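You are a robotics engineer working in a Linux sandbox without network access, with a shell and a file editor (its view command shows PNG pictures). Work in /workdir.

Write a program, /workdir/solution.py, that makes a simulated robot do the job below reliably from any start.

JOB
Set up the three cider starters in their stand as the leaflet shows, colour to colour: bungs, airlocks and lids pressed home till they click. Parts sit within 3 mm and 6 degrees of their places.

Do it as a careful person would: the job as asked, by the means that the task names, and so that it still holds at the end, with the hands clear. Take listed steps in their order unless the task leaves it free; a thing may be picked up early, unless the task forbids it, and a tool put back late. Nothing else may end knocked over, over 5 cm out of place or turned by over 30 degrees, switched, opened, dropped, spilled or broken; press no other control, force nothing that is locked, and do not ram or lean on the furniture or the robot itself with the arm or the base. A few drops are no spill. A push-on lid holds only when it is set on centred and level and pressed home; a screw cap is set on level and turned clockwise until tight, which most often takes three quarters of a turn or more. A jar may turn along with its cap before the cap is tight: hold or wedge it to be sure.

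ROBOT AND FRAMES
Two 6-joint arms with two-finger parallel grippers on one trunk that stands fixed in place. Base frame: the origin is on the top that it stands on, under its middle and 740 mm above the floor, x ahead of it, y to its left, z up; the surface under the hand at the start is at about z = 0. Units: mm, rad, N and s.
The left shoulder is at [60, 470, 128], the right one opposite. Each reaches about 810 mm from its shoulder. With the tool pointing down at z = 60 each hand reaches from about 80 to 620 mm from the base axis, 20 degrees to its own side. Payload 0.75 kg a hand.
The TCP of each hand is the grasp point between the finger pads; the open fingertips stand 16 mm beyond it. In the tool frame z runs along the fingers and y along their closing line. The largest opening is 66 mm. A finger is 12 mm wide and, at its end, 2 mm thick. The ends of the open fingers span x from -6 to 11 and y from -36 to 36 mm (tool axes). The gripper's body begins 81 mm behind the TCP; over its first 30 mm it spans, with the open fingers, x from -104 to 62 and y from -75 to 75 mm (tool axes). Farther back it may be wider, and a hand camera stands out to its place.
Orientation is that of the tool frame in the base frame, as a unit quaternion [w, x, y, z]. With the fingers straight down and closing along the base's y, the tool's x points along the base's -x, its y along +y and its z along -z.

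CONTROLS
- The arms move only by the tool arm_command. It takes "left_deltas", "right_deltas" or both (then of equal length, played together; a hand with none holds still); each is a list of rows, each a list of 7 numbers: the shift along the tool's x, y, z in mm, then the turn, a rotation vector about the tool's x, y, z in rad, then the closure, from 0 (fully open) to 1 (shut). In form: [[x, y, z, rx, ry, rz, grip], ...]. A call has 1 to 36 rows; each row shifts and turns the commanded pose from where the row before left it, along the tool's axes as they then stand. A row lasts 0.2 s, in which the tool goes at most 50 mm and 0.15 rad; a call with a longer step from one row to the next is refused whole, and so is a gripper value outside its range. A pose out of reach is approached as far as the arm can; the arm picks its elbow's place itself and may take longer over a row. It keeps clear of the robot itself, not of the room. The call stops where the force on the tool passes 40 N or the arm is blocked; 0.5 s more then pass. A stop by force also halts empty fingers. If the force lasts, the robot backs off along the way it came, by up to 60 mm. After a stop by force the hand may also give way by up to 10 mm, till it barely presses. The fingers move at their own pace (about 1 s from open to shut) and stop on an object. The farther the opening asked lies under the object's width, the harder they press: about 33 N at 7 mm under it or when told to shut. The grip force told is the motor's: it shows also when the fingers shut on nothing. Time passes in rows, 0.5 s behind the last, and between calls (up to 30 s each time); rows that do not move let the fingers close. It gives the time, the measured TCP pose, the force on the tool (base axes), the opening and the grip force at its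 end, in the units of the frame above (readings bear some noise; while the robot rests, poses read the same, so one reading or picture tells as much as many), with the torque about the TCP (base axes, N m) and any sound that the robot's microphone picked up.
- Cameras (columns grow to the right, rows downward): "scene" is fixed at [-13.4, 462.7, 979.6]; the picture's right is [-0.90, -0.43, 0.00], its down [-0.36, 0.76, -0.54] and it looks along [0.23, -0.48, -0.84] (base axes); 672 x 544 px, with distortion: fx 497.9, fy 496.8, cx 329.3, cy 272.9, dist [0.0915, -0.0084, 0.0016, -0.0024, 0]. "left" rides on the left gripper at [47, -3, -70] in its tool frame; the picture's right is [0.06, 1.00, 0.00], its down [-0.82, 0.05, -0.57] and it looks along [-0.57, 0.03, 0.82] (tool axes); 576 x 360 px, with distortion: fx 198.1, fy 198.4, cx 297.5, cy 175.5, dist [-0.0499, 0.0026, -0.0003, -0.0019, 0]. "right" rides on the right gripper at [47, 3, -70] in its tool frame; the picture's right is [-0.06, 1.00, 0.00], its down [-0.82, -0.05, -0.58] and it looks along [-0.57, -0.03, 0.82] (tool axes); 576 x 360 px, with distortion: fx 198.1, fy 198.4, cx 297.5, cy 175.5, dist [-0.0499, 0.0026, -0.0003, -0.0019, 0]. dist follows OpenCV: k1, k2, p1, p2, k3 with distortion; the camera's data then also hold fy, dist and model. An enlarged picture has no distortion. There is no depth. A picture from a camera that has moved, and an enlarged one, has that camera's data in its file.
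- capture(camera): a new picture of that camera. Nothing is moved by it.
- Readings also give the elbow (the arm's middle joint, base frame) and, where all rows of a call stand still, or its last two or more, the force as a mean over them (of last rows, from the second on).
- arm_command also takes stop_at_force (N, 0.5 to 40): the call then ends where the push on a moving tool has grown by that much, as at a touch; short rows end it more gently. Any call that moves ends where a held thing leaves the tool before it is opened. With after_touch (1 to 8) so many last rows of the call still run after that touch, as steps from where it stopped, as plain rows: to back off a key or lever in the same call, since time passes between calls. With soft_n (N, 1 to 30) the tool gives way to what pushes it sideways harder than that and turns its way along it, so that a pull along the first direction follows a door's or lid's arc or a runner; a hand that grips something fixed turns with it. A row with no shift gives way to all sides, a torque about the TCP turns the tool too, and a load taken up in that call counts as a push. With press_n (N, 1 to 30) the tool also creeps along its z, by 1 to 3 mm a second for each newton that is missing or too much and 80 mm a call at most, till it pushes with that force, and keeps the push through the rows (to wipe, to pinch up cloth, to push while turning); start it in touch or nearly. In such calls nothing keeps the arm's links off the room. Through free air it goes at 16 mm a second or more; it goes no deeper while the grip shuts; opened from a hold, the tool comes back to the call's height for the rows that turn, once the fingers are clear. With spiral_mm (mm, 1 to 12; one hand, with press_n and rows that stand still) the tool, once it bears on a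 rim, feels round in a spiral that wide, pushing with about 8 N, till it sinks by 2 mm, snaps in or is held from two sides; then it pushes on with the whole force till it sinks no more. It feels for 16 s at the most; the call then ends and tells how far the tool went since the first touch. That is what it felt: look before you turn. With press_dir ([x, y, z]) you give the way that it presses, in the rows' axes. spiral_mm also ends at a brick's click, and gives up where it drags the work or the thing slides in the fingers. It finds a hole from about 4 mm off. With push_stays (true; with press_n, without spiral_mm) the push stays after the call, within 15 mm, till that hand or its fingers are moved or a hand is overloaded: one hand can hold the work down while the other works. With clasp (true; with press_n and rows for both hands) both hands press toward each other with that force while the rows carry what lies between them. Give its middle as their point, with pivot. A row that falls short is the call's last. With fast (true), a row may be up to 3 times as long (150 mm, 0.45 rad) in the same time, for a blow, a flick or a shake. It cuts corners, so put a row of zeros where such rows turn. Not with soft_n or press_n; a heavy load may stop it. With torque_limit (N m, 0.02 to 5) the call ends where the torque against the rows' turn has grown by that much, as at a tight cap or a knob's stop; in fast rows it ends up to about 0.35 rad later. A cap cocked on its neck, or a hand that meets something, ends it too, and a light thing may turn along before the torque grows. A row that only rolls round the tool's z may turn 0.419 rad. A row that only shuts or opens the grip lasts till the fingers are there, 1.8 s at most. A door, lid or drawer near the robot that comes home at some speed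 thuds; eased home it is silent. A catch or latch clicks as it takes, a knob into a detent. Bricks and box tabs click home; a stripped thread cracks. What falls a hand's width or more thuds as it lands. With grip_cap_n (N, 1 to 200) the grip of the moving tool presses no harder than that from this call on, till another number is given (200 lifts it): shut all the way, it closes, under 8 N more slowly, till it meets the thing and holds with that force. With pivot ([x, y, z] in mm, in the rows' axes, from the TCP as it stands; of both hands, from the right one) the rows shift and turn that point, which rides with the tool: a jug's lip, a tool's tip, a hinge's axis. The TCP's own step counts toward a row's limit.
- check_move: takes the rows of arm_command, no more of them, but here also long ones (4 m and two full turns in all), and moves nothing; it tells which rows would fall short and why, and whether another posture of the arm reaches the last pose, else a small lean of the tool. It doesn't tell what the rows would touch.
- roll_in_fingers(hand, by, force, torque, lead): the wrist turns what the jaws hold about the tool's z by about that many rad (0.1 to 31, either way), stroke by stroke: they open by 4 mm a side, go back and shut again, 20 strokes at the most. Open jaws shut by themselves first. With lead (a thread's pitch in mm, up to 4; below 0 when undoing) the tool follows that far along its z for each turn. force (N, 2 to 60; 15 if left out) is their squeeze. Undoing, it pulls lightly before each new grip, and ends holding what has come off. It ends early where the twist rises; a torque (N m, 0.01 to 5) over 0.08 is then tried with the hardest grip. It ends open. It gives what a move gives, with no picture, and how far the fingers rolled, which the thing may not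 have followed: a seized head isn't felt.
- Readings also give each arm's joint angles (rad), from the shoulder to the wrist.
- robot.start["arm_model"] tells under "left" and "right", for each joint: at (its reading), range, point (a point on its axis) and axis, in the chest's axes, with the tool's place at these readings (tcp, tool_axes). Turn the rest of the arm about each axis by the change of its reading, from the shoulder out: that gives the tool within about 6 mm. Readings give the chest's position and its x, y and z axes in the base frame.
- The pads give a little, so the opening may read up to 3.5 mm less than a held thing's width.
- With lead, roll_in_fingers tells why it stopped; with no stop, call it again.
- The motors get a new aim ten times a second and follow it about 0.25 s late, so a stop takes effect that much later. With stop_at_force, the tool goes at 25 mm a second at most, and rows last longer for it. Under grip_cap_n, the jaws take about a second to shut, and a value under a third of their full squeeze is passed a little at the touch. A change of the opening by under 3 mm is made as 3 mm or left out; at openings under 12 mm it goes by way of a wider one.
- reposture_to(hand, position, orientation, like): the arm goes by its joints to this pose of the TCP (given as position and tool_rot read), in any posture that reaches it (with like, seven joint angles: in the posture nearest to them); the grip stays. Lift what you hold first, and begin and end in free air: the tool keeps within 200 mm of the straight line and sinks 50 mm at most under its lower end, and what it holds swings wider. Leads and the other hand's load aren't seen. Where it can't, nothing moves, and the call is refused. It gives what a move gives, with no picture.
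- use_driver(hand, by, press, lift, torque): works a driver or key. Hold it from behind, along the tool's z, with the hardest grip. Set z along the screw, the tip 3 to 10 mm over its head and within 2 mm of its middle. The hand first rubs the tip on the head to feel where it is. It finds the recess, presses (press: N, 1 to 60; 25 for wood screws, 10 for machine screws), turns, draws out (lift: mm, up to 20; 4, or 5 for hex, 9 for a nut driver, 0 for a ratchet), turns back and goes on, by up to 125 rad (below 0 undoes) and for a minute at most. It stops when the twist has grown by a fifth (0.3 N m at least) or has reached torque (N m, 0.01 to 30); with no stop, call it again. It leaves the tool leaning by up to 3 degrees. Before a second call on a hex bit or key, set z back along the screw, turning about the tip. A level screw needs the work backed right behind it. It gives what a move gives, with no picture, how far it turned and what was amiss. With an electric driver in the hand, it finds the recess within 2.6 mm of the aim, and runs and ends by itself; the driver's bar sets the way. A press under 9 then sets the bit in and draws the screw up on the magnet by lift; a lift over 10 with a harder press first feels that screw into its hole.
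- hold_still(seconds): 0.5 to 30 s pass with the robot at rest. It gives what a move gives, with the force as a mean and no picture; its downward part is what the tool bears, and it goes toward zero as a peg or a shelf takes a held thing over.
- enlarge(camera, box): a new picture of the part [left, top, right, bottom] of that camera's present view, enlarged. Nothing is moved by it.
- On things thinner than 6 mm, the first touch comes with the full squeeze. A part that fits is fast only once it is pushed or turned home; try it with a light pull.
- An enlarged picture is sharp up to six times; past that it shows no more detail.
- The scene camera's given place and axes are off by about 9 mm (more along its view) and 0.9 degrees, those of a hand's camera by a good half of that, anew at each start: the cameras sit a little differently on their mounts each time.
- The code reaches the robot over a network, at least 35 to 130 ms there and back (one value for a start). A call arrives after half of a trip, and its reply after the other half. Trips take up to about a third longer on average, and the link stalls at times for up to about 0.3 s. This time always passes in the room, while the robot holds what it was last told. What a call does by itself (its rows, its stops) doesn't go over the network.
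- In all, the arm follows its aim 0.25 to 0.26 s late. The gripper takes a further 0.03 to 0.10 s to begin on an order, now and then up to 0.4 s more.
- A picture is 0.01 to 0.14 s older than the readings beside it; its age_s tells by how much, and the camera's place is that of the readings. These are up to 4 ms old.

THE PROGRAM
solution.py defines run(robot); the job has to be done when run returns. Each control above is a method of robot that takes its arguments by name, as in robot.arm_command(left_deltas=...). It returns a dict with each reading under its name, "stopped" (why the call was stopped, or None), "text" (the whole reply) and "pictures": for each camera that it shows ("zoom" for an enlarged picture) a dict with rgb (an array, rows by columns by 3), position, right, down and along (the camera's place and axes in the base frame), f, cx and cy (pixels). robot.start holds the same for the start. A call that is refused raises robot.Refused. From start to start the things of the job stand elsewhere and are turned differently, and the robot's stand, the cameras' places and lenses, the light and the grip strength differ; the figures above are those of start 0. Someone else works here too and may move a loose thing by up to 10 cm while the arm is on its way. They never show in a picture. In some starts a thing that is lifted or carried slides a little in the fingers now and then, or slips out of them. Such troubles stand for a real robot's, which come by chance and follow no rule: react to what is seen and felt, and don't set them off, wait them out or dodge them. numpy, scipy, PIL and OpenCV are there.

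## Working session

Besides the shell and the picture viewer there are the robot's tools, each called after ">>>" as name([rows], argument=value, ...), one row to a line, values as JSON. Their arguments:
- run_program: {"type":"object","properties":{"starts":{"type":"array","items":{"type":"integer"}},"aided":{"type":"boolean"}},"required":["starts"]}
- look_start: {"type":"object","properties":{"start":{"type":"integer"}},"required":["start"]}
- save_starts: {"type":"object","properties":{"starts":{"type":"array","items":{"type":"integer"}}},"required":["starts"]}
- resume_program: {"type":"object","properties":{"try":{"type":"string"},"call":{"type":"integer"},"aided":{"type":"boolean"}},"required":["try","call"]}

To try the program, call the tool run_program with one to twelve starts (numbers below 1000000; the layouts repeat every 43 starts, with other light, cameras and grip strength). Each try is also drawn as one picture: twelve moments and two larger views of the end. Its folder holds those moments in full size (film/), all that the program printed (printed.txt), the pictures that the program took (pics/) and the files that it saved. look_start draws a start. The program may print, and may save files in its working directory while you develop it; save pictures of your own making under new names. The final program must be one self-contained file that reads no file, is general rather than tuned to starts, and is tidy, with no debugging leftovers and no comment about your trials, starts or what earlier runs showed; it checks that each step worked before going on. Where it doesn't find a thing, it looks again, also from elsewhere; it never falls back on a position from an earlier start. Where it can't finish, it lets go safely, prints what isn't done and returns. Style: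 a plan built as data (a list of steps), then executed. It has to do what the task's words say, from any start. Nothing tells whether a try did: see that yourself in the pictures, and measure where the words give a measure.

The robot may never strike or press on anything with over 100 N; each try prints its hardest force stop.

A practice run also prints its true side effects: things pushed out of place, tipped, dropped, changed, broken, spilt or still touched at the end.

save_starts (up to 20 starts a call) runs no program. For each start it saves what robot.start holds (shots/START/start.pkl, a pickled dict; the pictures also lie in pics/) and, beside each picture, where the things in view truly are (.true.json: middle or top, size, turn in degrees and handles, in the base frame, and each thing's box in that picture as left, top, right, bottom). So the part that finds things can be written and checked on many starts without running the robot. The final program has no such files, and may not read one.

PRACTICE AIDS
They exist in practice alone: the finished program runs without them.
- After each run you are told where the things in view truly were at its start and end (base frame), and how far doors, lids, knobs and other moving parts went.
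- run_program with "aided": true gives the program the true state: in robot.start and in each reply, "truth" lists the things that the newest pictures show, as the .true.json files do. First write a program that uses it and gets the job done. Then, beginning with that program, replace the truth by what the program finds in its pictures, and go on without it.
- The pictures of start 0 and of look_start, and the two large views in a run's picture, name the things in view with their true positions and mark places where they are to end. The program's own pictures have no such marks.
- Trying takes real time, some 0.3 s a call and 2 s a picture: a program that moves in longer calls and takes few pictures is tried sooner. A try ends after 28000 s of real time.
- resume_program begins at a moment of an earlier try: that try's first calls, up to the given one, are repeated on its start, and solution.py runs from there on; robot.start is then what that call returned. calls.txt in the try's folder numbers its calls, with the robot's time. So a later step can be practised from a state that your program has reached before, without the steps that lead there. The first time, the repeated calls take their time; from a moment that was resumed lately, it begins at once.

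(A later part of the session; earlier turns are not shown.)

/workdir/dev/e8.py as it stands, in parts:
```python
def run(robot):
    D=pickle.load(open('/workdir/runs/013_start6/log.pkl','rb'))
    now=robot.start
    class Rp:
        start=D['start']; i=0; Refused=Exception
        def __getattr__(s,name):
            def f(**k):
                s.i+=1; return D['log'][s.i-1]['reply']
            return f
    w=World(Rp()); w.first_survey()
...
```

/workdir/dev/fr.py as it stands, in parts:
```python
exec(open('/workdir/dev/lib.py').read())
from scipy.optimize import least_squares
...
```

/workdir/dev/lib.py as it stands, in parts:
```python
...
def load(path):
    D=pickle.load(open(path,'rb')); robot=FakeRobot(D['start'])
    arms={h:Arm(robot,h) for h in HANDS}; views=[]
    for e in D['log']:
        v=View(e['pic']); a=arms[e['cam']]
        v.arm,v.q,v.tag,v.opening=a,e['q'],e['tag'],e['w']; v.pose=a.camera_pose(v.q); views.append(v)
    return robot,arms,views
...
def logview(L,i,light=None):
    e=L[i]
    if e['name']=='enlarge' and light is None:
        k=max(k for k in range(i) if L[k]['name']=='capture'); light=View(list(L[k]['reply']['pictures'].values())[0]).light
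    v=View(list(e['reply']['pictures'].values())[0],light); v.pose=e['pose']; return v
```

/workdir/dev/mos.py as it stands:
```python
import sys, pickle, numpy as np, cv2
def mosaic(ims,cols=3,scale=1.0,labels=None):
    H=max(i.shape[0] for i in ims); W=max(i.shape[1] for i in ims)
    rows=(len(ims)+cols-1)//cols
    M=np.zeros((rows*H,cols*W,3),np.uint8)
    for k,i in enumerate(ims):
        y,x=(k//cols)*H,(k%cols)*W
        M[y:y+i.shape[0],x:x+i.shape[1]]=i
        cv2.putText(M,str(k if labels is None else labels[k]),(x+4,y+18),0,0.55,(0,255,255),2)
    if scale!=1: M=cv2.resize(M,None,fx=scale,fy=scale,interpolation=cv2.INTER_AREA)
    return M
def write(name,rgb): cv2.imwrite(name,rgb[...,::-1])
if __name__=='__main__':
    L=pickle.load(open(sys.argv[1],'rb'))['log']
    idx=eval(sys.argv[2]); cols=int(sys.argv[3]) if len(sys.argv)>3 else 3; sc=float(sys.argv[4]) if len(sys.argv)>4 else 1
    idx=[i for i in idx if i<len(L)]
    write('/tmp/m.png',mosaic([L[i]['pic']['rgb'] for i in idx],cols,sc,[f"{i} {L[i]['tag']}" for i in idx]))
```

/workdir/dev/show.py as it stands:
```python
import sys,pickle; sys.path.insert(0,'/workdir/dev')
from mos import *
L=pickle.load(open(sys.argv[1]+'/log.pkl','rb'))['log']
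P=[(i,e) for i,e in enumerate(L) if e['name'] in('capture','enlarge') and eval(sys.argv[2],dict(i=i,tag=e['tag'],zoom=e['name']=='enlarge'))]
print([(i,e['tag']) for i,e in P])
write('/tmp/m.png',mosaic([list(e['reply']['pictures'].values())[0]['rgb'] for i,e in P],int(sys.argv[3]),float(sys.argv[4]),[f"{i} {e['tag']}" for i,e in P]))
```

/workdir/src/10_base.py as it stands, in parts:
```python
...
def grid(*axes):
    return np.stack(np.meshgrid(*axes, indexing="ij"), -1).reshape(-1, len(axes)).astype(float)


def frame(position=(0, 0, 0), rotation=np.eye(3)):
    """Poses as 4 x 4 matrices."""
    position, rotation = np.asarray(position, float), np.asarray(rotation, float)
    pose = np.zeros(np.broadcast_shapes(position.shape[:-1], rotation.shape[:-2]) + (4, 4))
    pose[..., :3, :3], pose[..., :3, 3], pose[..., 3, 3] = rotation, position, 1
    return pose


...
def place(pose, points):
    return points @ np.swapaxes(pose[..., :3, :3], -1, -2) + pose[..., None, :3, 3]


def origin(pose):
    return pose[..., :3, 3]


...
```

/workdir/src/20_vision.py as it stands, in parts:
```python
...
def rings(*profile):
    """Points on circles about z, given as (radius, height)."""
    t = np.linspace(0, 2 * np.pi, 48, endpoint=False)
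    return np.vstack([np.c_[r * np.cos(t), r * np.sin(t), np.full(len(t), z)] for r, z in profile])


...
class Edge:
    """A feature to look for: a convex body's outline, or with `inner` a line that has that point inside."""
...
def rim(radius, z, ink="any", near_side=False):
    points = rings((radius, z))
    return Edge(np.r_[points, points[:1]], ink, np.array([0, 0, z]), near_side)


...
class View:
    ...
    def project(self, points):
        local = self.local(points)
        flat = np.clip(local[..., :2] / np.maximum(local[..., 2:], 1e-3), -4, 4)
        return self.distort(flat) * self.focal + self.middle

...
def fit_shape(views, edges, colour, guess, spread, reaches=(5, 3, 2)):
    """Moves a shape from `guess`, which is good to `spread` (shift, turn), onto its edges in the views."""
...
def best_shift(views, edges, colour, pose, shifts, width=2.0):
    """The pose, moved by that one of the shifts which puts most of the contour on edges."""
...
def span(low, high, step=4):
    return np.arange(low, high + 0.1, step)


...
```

```bash
cd /workdir && cat dev/x.py dev/e10.py dev/e9.py; ls runs; ls runs/017_start6 | head -30; cat runs/017_start6/printed.txt | tail -60
```

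```text
# experiment helpers
def part(w,k,c): return [t for t in w.parts if (t.kind,t.colour)==(k,c)][0]
def choose(w,t,target,arms=None,leans=None):
    best=(np.inf,)
    for a in arms or w.arms:
        c1,q1,u1=postures(w,a,t,t.pose); c2,q2,u2=postures(w,a,t,target)
        for i,l in enumerate(GRIPS[t.kind].leans):
            if leans and l not in leans: continue
            c=c1[i].min()+c2[i].min()+.3*i
            if c<best[0]:
                j=np.unravel_index(c1[i].argmin(),c1[i].shape); k=np.unravel_index(c2[i].argmin(),c2[i].shape)
                best=(c,a,i,j[0],u1[i][j],u2[i][k])
    print('choice',t,best[0],best[1].name,GRIPS[t.kind].leans[best[2]],best[4],best[5]); return best[1:]
def go(w,a,q,load=None,ignore=()):
    for p in route(w,a,q,load,ignore): a.move(p,.6 if load else 1)
def snap(R,a,tag,pts=None):
    R.tag=tag; v=a.look(); R.log[-1]['pose']=v.pose; R.log[-1]['hand']=a.pose; R.log[-1]['cam']=a.name; z=None
    if pts is not None: z=a.zoom(v,pts); R.log[-1]['pose']=z.pose; R.log[-1]['hand']=a.pose; R.log[-1]['cam']=a.name
    return v,z
def true_of(R,t):
    for e in R.log[::-1]:
        for k,c,x in truth_list(e['reply']):
            if (k,c)==(t.kind,t.colour) and (k!='bell' or t.pose is None or norm(np.array(x['centre'][:2])-origin(t.pose)[:2])<30): return x['centre'],x['tilt']
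def box(kind,pose): return place(pose,part_balls(kind)[:,:3])
def say(a,r,what): print('  %-10s t%.0f'%(what,r['t']),origin(a.pose).round(1),'F',r[a.name+'_force'],'w',a.opening,'stop',r['stopped'],'|',' '.join(l for l in r['text'].split('\n') if not l.startswith(('left','right','t:','chest'))))
def pick(R,w,t,a,i,j,up,squeeze):
    g=GRIPS[t.kind]; a.set_opening(g.width+2*FINGER_GAP); go(w,a,up); a.wait()
    v,z=snap(R,a,'hover '+str(t),box(t.kind,t.pose))
    E=OUTLINES[t.kind]; p=best_shift([v],E,t.colour,t.pose,grid(span(-6,6,1),span(-6,6,1),[0]))
    f=fit_shape([z],E,t.colour,p,[3,3,.5,.005,.005,.1],(8,5,3,2)); print('  seen',t,gap(t.pose,f.pose),'sup %.2f'%f.support,true_of(R,t)); t.pose=resting(t.kind,f.pose)
    H=t.pose@g.poses()[i,j]
    a.descend(H,(25,8,0)); print('  miss',gap(a.pose,H))
    a.set_opening(0,squeeze); a.wait(); say(a,a.reply,'closed'); print(a.reply[a.name+'_finger_force'])
    G=inverse(a.pose)@t.pose; G[1,3]=0
    a.glide(nudge(H,g.hover*Z)); say(a,a.reply,'lifted'); a.wait()
    v,z=snap(R,a,'lifted '+str(t),box(t.kind,a.pose@G)); R.log[-1]['G']=G
    f=fit_shape([z],E,t.colour,a.pose@G,[2,2,2,.05,.05,.05],(8,5,3,2)); print('  in hand',gap(G,inverse(a.pose)@f.pose),'sup %.2f'%f.support,origin(f.pose),origin(a.pose@G),true_of(R,t))
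    t.pose=None
    return G
def push(R,a,t,H,forces):
    for f in forces:
        ok=a.follow(a.exact_joints(H,a.q)-a.q,.5,-Z*f); say(a,a.reply,'push %d'%f); snap(R,a,'push %d'%f); print('     ',gap(H,a.pose),true_of(R,t))
        if 'heard' in a.reply or not ok: break
    a.follow(np.zeros(6),.5,0*Z); say(a,a.reply,'relaxed')
def resume(robot,path):
    D=pickle.load(open(path+'/log.pkl','rb')); now=robot.start
    class Rp:
        start=D['start']; i=0; Refused=Exception
        def __getattr__(s,name):
            def f(**k):
                s.i+=1; return D['log'][s.i-1]['reply']
            return f
    w=World(Rp()); w.first_survey(); check_world(w,D['start'])
    R=Rec(robot); R.start=D['start']
    for a in w.arms: a.robot=R; a.take(now); a.closure=1-a.opening/66; a.lead*=0
    return R,w
def aim(a,G,target):
    """hand pose that puts the held thing on target with least turn"""
    now=a.pose@G
    return frame(origin(target),rot(swing(axis(now),axis(target)))@now[:3,:3])@inverse(G)
def down_rows(a,mm,n=1): return [list(a.pose[:3,:3].T@(-Z*mm))+[0,0,0,a.closure]]*n
def press(a,f,n=5,**k):
    r=a.command([[0]*6+[a.closure]]*n,press_n=f,press_dir=list(a.pose[:3,:3].T@-Z),**k); a.lag=np.zeros(6); say(a,r,'press %d'%f); return r
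def release(R,w,t,a):
    a.set_opening(GRIPS[t.kind].width+2*FINGER_GAP); say(a,a.reply,'opened'); a.glide(nudge(a.pose,50*Z)); a.wait()
    snap(R,a,'after '+str(t),box(t.kind,t.pose)); print('  placed',origin(t.pose),true_of(R,t))
def run(robot):
    R,w=resume(robot,'/workdir/runs/013_start6')
    try:
        bottle=part(w,'bottle','red'); bung=part(w,'bung','red'); bottle.pose=frame([241.5,21,69]); bung.pose=frame([241.5,21,132])
        a=w.arms[1]; a.set_opening(18)
        v,z=snap(R,a,'bung',box('bung',bung.pose)); f=fit_shape([z],OUTLINES['bung'][:1],'red',bung.pose,[3,3,.3,.005,.005,.1],(12,8,5,3,2)); print(gap(bung.pose,f.pose),f.support); bung.pose=frame(origin(f.pose)*[1,1,0]+131*Z)
        H=frame(origin(bung.pose)+29*Z-hand_pose(1.3)@[2.7,0,0],hand_pose(1.3)); a.descend(H,(15,4))
        push(R,a,bung,nudge(H,-1*Z),(0,6,10,14,18,22,26,30)); a.glide(nudge(H,50*Z))
        t=part(w,'airlock','red'); seat=nudge(bung.pose,26*Z)
        a0=a; a,i,j,u1,u2=choose(w,t,seat)
        if a is not a0: go(w,a0,w.station(a0,*w.PARK))
        G=pick(R,w,t,a,i,j,u1,200)
        go(w,a,u2,('airlock',G)); a.wait(); snap(R,a,'over bung',box('airlock',a.pose@G)); print(origin(a.pose@G),true_of(R,t))
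        H=aim(a,G,seat); a.descend(H,(38,30,24)); snap(R,a,'near bung',np.r_[box('bung',bung.pose),origin(a.pose@G)[None]]); print(origin(a.pose@G),origin(bung.pose),true_of(R,t),true_of(R,bung))
        for k in range(4):
            a.shift(-7*Z,push=0*Z); say(a,a.reply,'down'); snap(R,a,'down'); print(origin(a.pose@G),true_of(R,t))
        push(R,a,t,nudge(H,-1*Z),(3,6,10,14,18,22,26,30))
        t.pose=seat; release(R,w,t,a); airlock=t
        t=min((p for p in w.parts if p.kind=='bell'),key=lambda p:p.pose[0,3]); seat=nudge(airlock.pose,30*Z)
        a0=a; a,i,j,u1,u2=choose(w,t,seat)
        if a is not a0: go(w,a0,w.station(a0,*w.PARK))
        go(w,a,u2); a.wait(); snap(R,a,'empty cup',box('airlock',airlock.pose))
        a.glide(nudge(a.pose,-25*a.pose[:3,0]-15*Z)); a.wait(); v,z=snap(R,a,'empty cup',box('airlock',airlock.pose))
        f=fit_shape([z],OUTLINES['airlock'][:1],'red',airlock.pose,[3,3,.5,.02,.02,.1],(12,8,5,3,2)); print('cup',gap(airlock.pose,f.pose),f.support)
        G=pick(R,w,t,a,i,j,u1,10)
        go(w,a,u2,('bell',G)); a.wait(); snap(R,a,'over cup',box('airlock',airlock.pose))
        H=aim(a,G,seat); a.descend(H,(38,30,24)); snap(R,a,'near cup'); print(origin(a.pose@G),true_of(R,airlock))
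        for k in range(4):
            a.shift(-6*Z,push=0*Z); say(a,a.reply,'down'); snap(R,a,'down'); t.pose=a.pose@G; print(origin(a.pose@G),true_of(R,t))
        a.set_opening(27); say(a,a.reply,'opened'); a.glide(nudge(a.pose,40*Z)); a.wait(); snap(R,a,'bell in',box('airlock',airlock.pose)); print(true_of(R,t)); t.pose=None
        t=part(w,'lid','red'); seat=nudge(airlock.pose,33*Z)
        a0=a; a,i,j,u1,u2=choose(w,t,seat)
        if a is not a0: go(w,a0,w.station(a0,*w.PARK))
        G=pick(R,w,t,a,i,j,u1,12)
        go(w,a,u2,('lid',G)); a.wait(); snap(R,a,'over cup',box('airlock',airlock.pose))
        H=aim(a,G,seat); a.descend(H,(25,16,10)); snap(R,a,'near cup',box('lid',a.pose@G)); print(origin(a.pose@G),true_of(R,t),true_of(R,airlock))
        for k in range(3):
            a.shift(-5*Z,push=0*Z); say(a,a.reply,'down'); snap(R,a,'down'); print(origin(a.pose@G),true_of(R,t))
        a.follow(np.zeros(6)); t.pose=a.pose@G; release(R,w,t,a); a.set_opening(20)
        Rh=a.pose[:3,:3]; H=frame(origin(t.pose)+21.5*Z-Rh@[2.7,0,0],Rh); a.descend(H,(15,4))
        push(R,a,t,nudge(H,-1*Z),(0,4,8,12,16,20,25,30)); a.glide(nudge(H,50*Z)); a.wait(); snap(R,a,'end',box('airlock',airlock.pose))
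    finally: R.save()
def run(robot):
    R=Rec(robot); w=World(R); rng=np.random.default_rng(1)
    try:
      for a in w.arms:
        a.move(w.station(a,*w.PARK))
        for k in range(7):
            b=rng.uniform(.2,.9); s=-a.side
            H=frame(a.chain.shoulder*[1,1,0]+rng.uniform(260,500)*heading(s*b)+rng.uniform(190,230)*Z,hand_pose(s*b+rng.uniform(-1,1),rng.choice([0,0,.4,.95])))
            q=a.joints(nudge(H,50*Z))
            if not a.chain.room(q)>.1 or abs(q[4])<.3: continue
            a.move(q); out=[gap(nudge(H,50*Z),a.pose)[:3]]
            a.glide(nudge(H,20*Z)); out.append(gap(nudge(H,20*Z),a.pose)[:3])
            for h in (10,4):
                a.shift(origin(H)+h*Z-origin(a.pose)); out.append(gap(nudge(H,h*Z),a.pose)[:3])
            tr=[]
            for _ in range(6):
                tr.append(round(a.settle(H,.6,1),2))
                if tr[-1]<.6: break
            out.append(gap(nudge(H,4*Z),a.pose)[:3])
            a.shift(-5*Z); out.append(gap(nudge(H,-1*Z),a.pose)[:3]); a.shift(-11*Z); out.append(gap(nudge(H,-12*Z),a.pose)[:3])
            print(' '.join(str(o.round(1)) for o in out),np.array(tr),(gap(H,a.pose)[3:]*1000).round(0))
        a.move(w.station(a,*w.PARK))
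    finally: R.save()
002_start0
003_start1
004_start0
005_start0
006_start1
006_start3
006_start8
007_start10
007_start12
007_start15
007_start3
007_start7
007_start8
008_start12
009_start12
010_start0
010_start1
010_start10
010_start11
010_start2
010_start3
010_start4
010_start5
010_start6
010_start7
010_start8
010_start9
011_start3
011_start6
012_start3
012_start6
013_start6
014_start6
015_start6
016_start3
016_start6
017_start6
calls.txt
film
film.png
log.pkl
pics
printed.txt
solution.py
[242.91  26.27 162.05] ([235.0, 26.0, 161.0], 1)
  down       t243 [243.8  24.9 177.2] F [0.1, -1.1, 9.3] w 32.4 stop None | 
[243.26  27.45 161.12] ([236.0, 28.0, 160.0], 1)
  push 3     t244 [240.3  20.  175.9] F [6.5, 10.2, 3.3] w 32.4 stop None | 
      [-1.06 -0.79  3.7   0.01 -0.02  0.01] ([232.0, 22.0, 159.0], 2)
  push 6     t245 [240.7  19.6 175.4] F [-5.5, -3.7, 11.0] w 32.4 stop None | 
      [-0.68 -1.25  3.22 -0.   -0.03  0.01] ([233.0, 21.0, 158.0], 2)
  push 10    t246 [240.7  18.3 174.2] F [0.9, 6.0, 22.0] w 32.4 stop None | heard: snap
      [-0.68 -2.5   2.05 -0.01 -0.04  0.02] ([233.0, 20.0, 158.0], 2)
  relaxed    t247 [240.7  18.5 174.2] F [-2.1, -0.8, 3.2] w 32.4 stop None | 
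  opened     t248 [240.7  18.4 173.7] F [1.2, 1.7, 2.4] w 50.4 stop None | 
  placed [240.89  23.04 157.  ] ([233.0, 24.0, 157.0], 0)
choice bell 1.7376181846652412 right 12 [ 1.06 -0.38  2.43 -0.03  0.9  -0.02] [ 1.23  0.53  0.68 -0.01  1.74 -0.08]
cup [-0.06 -0.92  0.7  -0.04  0.01 -0.01] 0.75
  seen bell [ 0.52  2.21 -0.85  0.01 -0.01  0.01] sup 0.98 ([181.0, -252.0, 17.0], 0)
  miss [ 0.71 -0.13 -0.35  0.    0.   -0.  ]
  closed     t271 [ 185.8 -252.6   41.5] F [4.9, 5.5, 0.5] w 20.6 stop None | 
8.1
  lifted     t272 [ 185.8 -252.6   95.2] F [1.0, 1.4, -6.6] w 20.6 stop None | 
  in hand [-0.09  1.17 -0.54  0.   -0.03 -0.02] sup 0.95 [ 185.62 -250.47   71.68] [ 186.66 -251.01   71.14] ([180.0, -251.0, 72.0], 0)
[241.73  22.69 211.95] ([233.0, 24.0, 157.0], 0)
  down       t285 [242.4  21.7 231.9] F [6.2, 15.5, 5.5] w 20.6 stop None | 
[243.05  23.5  207.42] ([234.0, 23.0, 209.0], 1)
  down       t286 [242.6  22.2 228.9] F [4.2, 14.9, 5.0] w 20.6 stop None | 
[243.25  24.1  204.44] ([234.0, 24.0, 206.0], 1)
  down       t287 [242.8  22.8 225.5] F [5.1, 15.3, 6.0] w 20.6 stop None | 
[243.52  24.68 201.04] ([234.0, 24.0, 203.0], 1)
  down       t288 [243.1  23.1 222.2] F [5.3, 16.1, 5.8] w 20.6 stop None | 
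[243.74  25.03 197.73] ([235.0, 25.0, 199.0], 1)
  opened     t290 [242.9  23.2 222. ] F [2.7, 5.0, 3.1] w 26.6 stop None | 
([234.0, 25.0, 165.0], 0)
choice red lid 0.5212693744544693 right 12 [ 0.75 -0.22  2.41 -0.04  0.76  0.06] [ 1.23  0.5   0.8  -0.01  1.65 -0.08]
  seen red lid [ 1.15  0.75  1.25 -0.01  0.01 -0.02] sup 0.89 ([264.0, -285.0, 6.0], 0)
  miss [-0.52 -0.17 -0.38 -0.   -0.    0.  ]
  closed     t305 [ 268.6 -286.    19.2] F [-2.5, -3.6, 7.0] w 39.6 stop None | 
9.7
  lifted     t307 [ 270.5 -286.9   64. ] F [-0.2, 1.6, -7.0] w 39.6 stop None | 
  in hand [-0.76  0.85 -1.99 -0.02  0.   -0.05] sup 0.78 [ 270.68 -285.61   52.66] [ 270.94 -286.48   50.56] ([265.0, -285.0, 51.0], 0)
[240.82  22.62 199.9 ] ([232.0, 24.0, 202.0], 0) ([233.0, 24.0, 157.0], 0)
  down       t319 [241.2  23.  211.5] F [5.4, 16.4, 4.7] w 39.6 stop None | 
[241.38  23.43 197.81] ([233.0, 25.0, 199.0], 0)
  down       t320 [242.2  23.4 207.8] F [5.3, 17.1, 6.3] w 39.6 stop None | 
[242.36  23.92 194.12] ([233.0, 25.0, 196.0], 0)
  down       t320 [242.5  24.3 207.3] F [6.2, 15.8, 7.6] w 39.6 stop None | 
[242.7   24.88 193.65] ([234.0, 26.0, 195.0], 2)
  opened     t322 [242.9  25.  207.9] F [3.3, 10.8, 2.8] w 56.6 stop None | 
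  placed [242.94  25.32 193.77] ([234.0, 26.0, 192.0], 15)
  push 0     t332 [243.7  27.1 216.4] F [6.3, 17.0, 6.5] w 19.7 stop None | 
      [ 0.07 -0.75  1.53  0.   -0.   -0.  ] ([234.0, 25.0, 193.0], 14)
  push 4     t333 [243.5  26.3 213.4] F [-1.4, -2.8, 4.0] w 19.7 stop None | 
      [-0.11 -1.57 -1.42  0.    0.01 -0.  ] ([233.0, 24.0, 190.0], 0)
  push 8     t334 [243.4  26.3 213.1] F [-3.9, -12.0, 3.3] w 19.7 stop None | 
      [-0.22 -1.57 -1.76 -0.01  0.01  0.  ] ([233.0, 23.0, 190.0], 0)
  push 12    t335 [243.   26.  213.1] F [-3.1, -10.1, 6.0] w 19.7 stop None | 
      [-0.64 -1.86 -1.8  -0.01  0.    0.  ] ([233.0, 23.0, 190.0], 0)
  push 16    t336 [242.8  26.2 212.9] F [4.9, 8.6, 24.1] w 19.7 stop None | 
      [-0.84 -1.66 -1.91 -0.01  0.    0.  ] ([233.0, 23.0, 190.0], 0)
  push 20    t337 [242.9  25.4 212. ] F [4.7, 6.4, 22.6] w 19.7 stop None | heard: snap
      [-0.73 -2.47 -2.88 -0.01  0.01  0.  ] ([233.0, 23.0, 189.0], 0)
  relaxed    t338 [242.9  25.4 212. ] F [4.2, 11.6, 11.5] w 19.7 stop None | 
```

View /workdir/runs/017_start6/film.png

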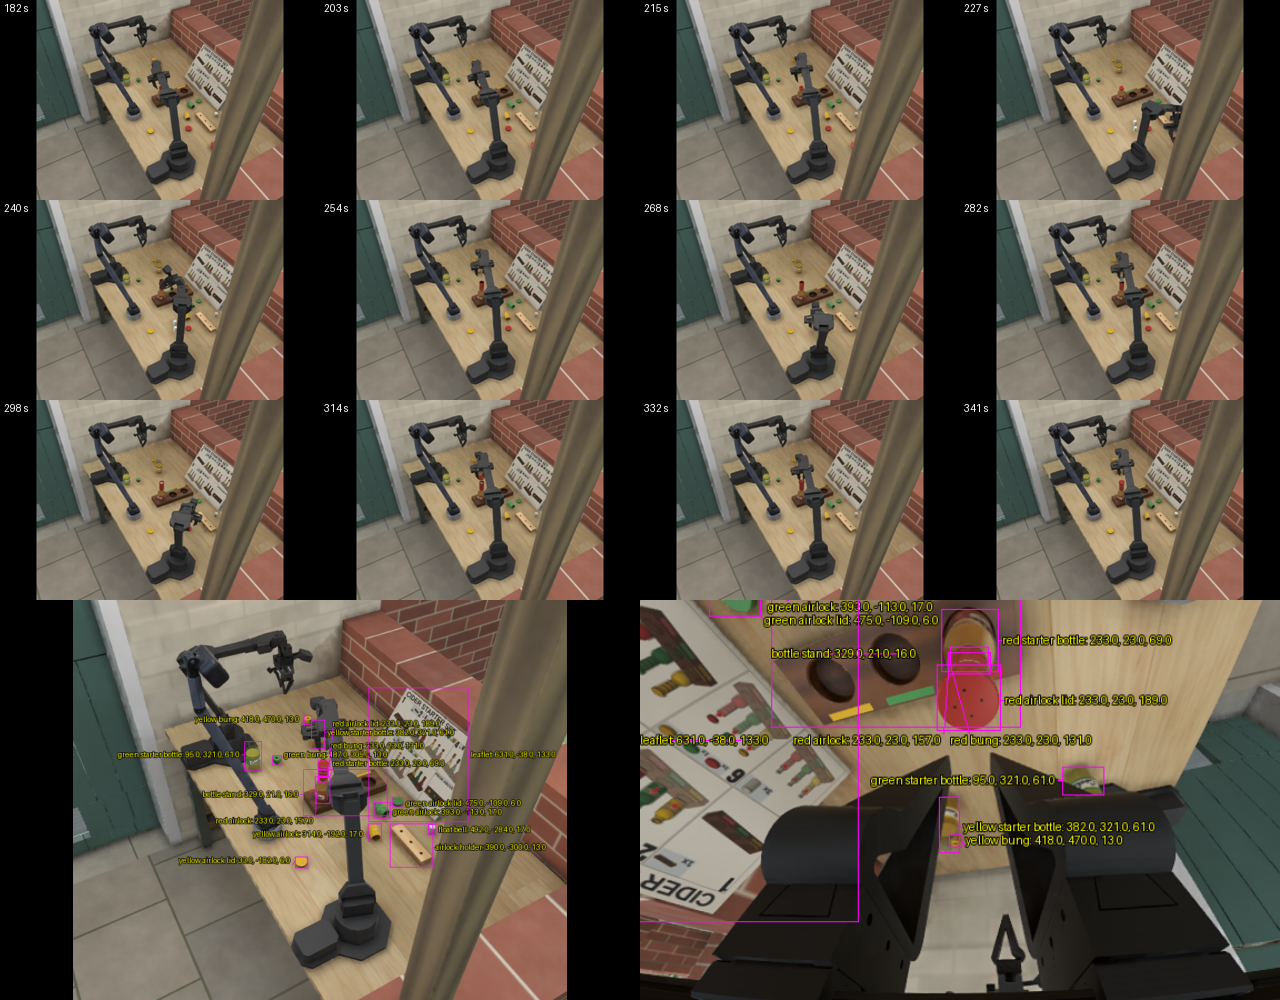

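```bash
cd /workdir && python3 dev/show.py runs/017_start6 "zoom" 4 0.6
```

```text
[(2, 'bung'), (20, 'hover red airlock'), (29, 'lifted red airlock'), (33, 'over bung'), (38, 'near bung'), (58, 'after red airlock'), (62, 'empty cup'), (66, 'empty cup'), (71, 'hover bell'), (81, 'lifted bell'), (85, 'over cup'), (103, 'bell in'), (108, 'hover red lid'), (117, 'lifted red lid'), (121, 'over cup'), (126, 'near cup'), (138, 'after red lid'), (162, 'end')]
```

View /tmp/m.png

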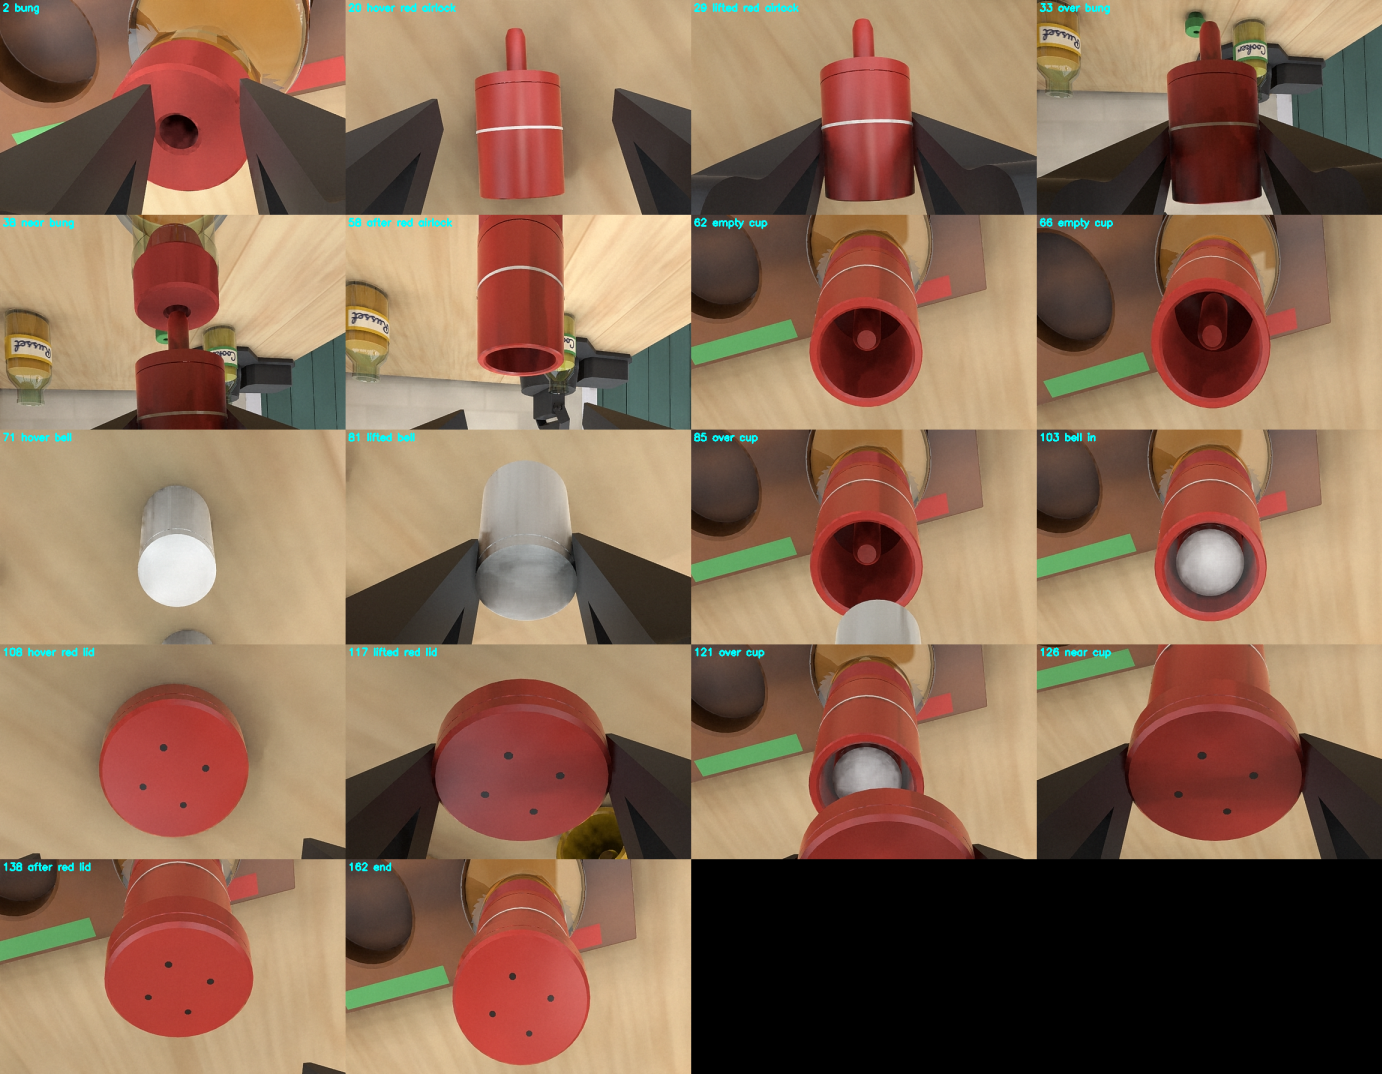

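```bash
cd /workdir && python3 dev/show.py runs/013_start6 "tag!='' and i>60" 4 0.6
```

```text
[(67, 'hover red bottle'), (68, 'hover red bottle'), (73, 'open red bottle'), (74, 'open red bottle'), (76, 'closed red bottle'), (77, 'closed red bottle'), (80, 'lifted red bottle'), (81, 'lifted red bottle'), (85, 'over socket'), (86, 'over socket'), (94, 'near socket'), (95, 'near socket'), (97, 'down'), (99, 'down'), (101, 'down'), (103, 'down'), (105, 'down'), (109, 'after red bottle'), (110, 'after red bottle'), (115, 'hover red bung'), (116, 'hover red bung'), (125, 'open red bung'), (126, 'open red bung'), (128, 'closed red bung'), (129, 'closed red bung'), (132, 'lifted red bung'), (133, 'lifted red bung'), (137, 'over bottle'), (138, 'over bottle'), (146, 'near bottle'), (147, 'near bottle'), (149, 'down'), (151, 'down'), (153, 'down'), (155, 'press'), (157, 'press'), (159, 'press'), (161, 'press'), (165, 'after red bung'), (166, 'after red bung')]
```

View /tmp/m.png

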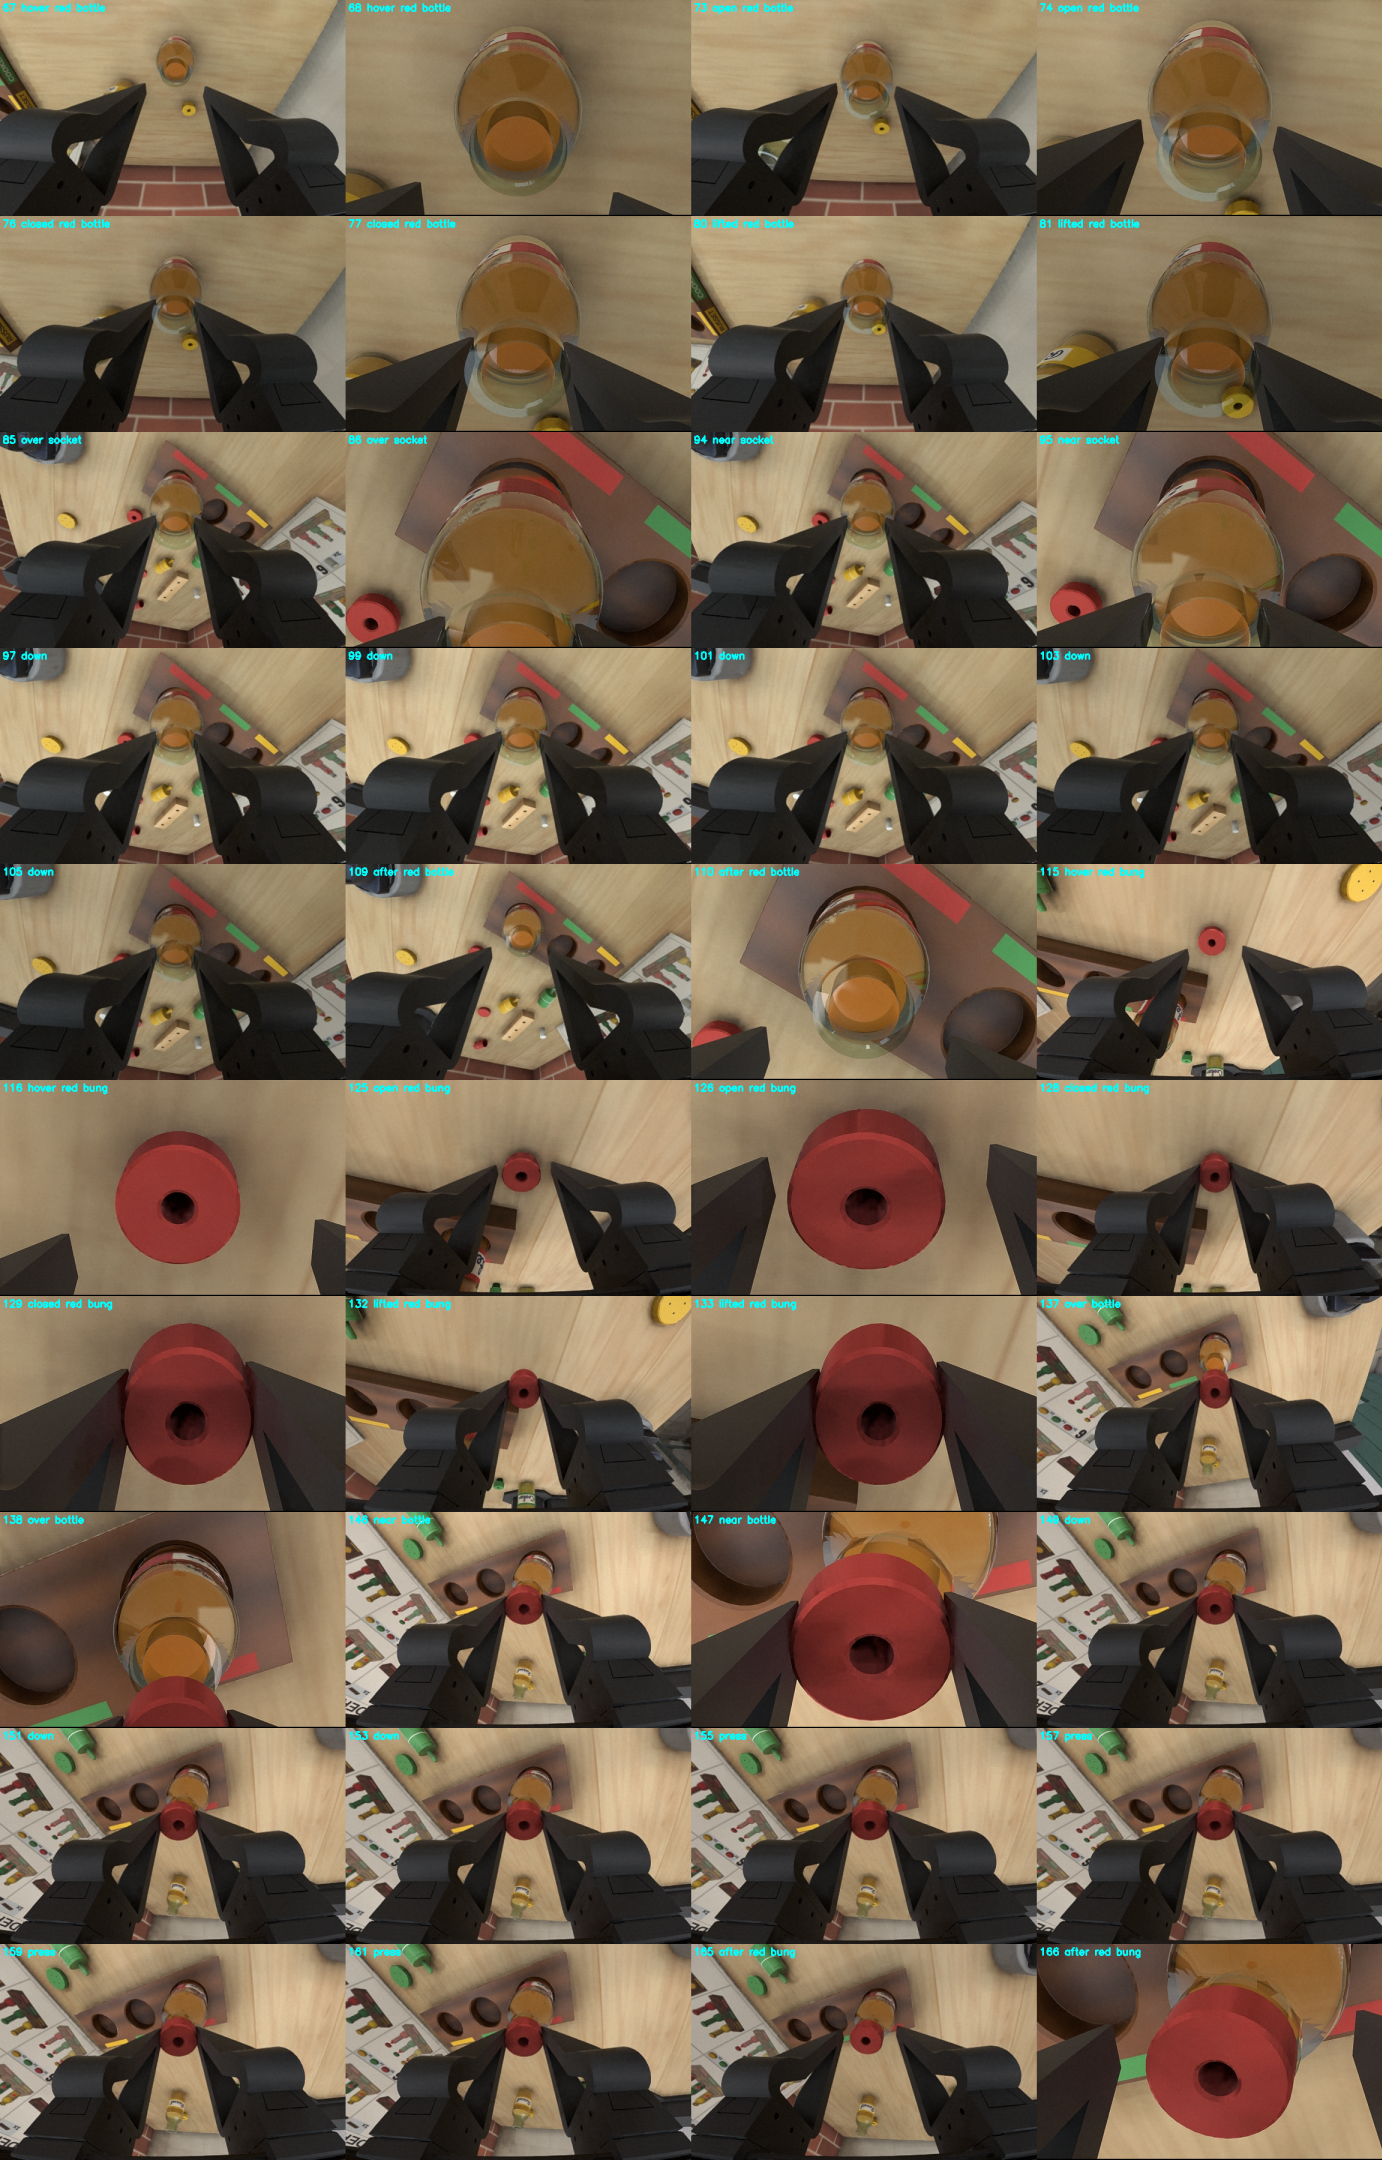

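```bash
cd /workdir && cat > dev/t3.py <<'EOF'
exec(open('/workdir/dev/lib.py').read())
L=pickle.load(open('/workdir/runs/013_start6/log.pkl','rb'))['log']
ims=[]
for i,guess in ((68,None),(110,[241.5,21,69]),(138,[241.5,21,69]),(81,None)):
    v=logview(L,i)
    if guess is None:
        h=L[i]['hand']; guess=origin(h)*[1,1,0]+ (61 if i==68 else h[2,3]-60)*Z
    pose=frame(guess)
    E=[Edge(rings((28,-61),(28,19)),'any'),rim(12,61),rim(17,61)]
    pose=best_shift([v],E,None,pose,grid(span(-8,8,.5),span(-8,8,.5),[0]))
    f=fit_shape([v],E,None,pose,[3,3,1,.002,.002,.01],(6,4,3,2)); pose=f.pose; print(i,origin(pose),f.support)
    im=cv2.resize(v.rgb,None,fx=2,fy=2,interpolation=cv2.INTER_CUBIC)
    lab=cv2.cvtColor(im,cv2.COLOR_RGB2LAB); lab[...,0]=cv2.createCLAHE(3,(4,4)).apply(lab[...,0]); im=cv2.cvtColor(lab,cv2.COLOR_LAB2RGB)
    for (r,z),c in (((17,61),(255,0,255)),((17,53),(255,0,0)),((12,61),(0,255,0)),((15.5,43),(0,255,255)),((12,43),(0,0,255)),((28,19),(255,255,0)),((25.5,15),(255,255,255))):
        for p in v.project(place(pose,rings((r,z)))): cv2.circle(im,tuple(np.round((p+.5)*2-.5).astype(int)),1,c,-1)
    ims.append(im[:,250:950])
write('/tmp/m.png',np.vstack([np.hstack(ims[:2]),np.hstack(ims[2:])]))
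EOF
python3 dev/t3.py
```

```text
68 [303.46 428.81  62.44] 0.7738095238095238
110 [240.93  21.29  70.2 ] 0.7071428571428572
138 [241.65  23.68  68.36] 0.5759036144578313
81 [301.92 430.23 111.64] 0.6198830409356725
```

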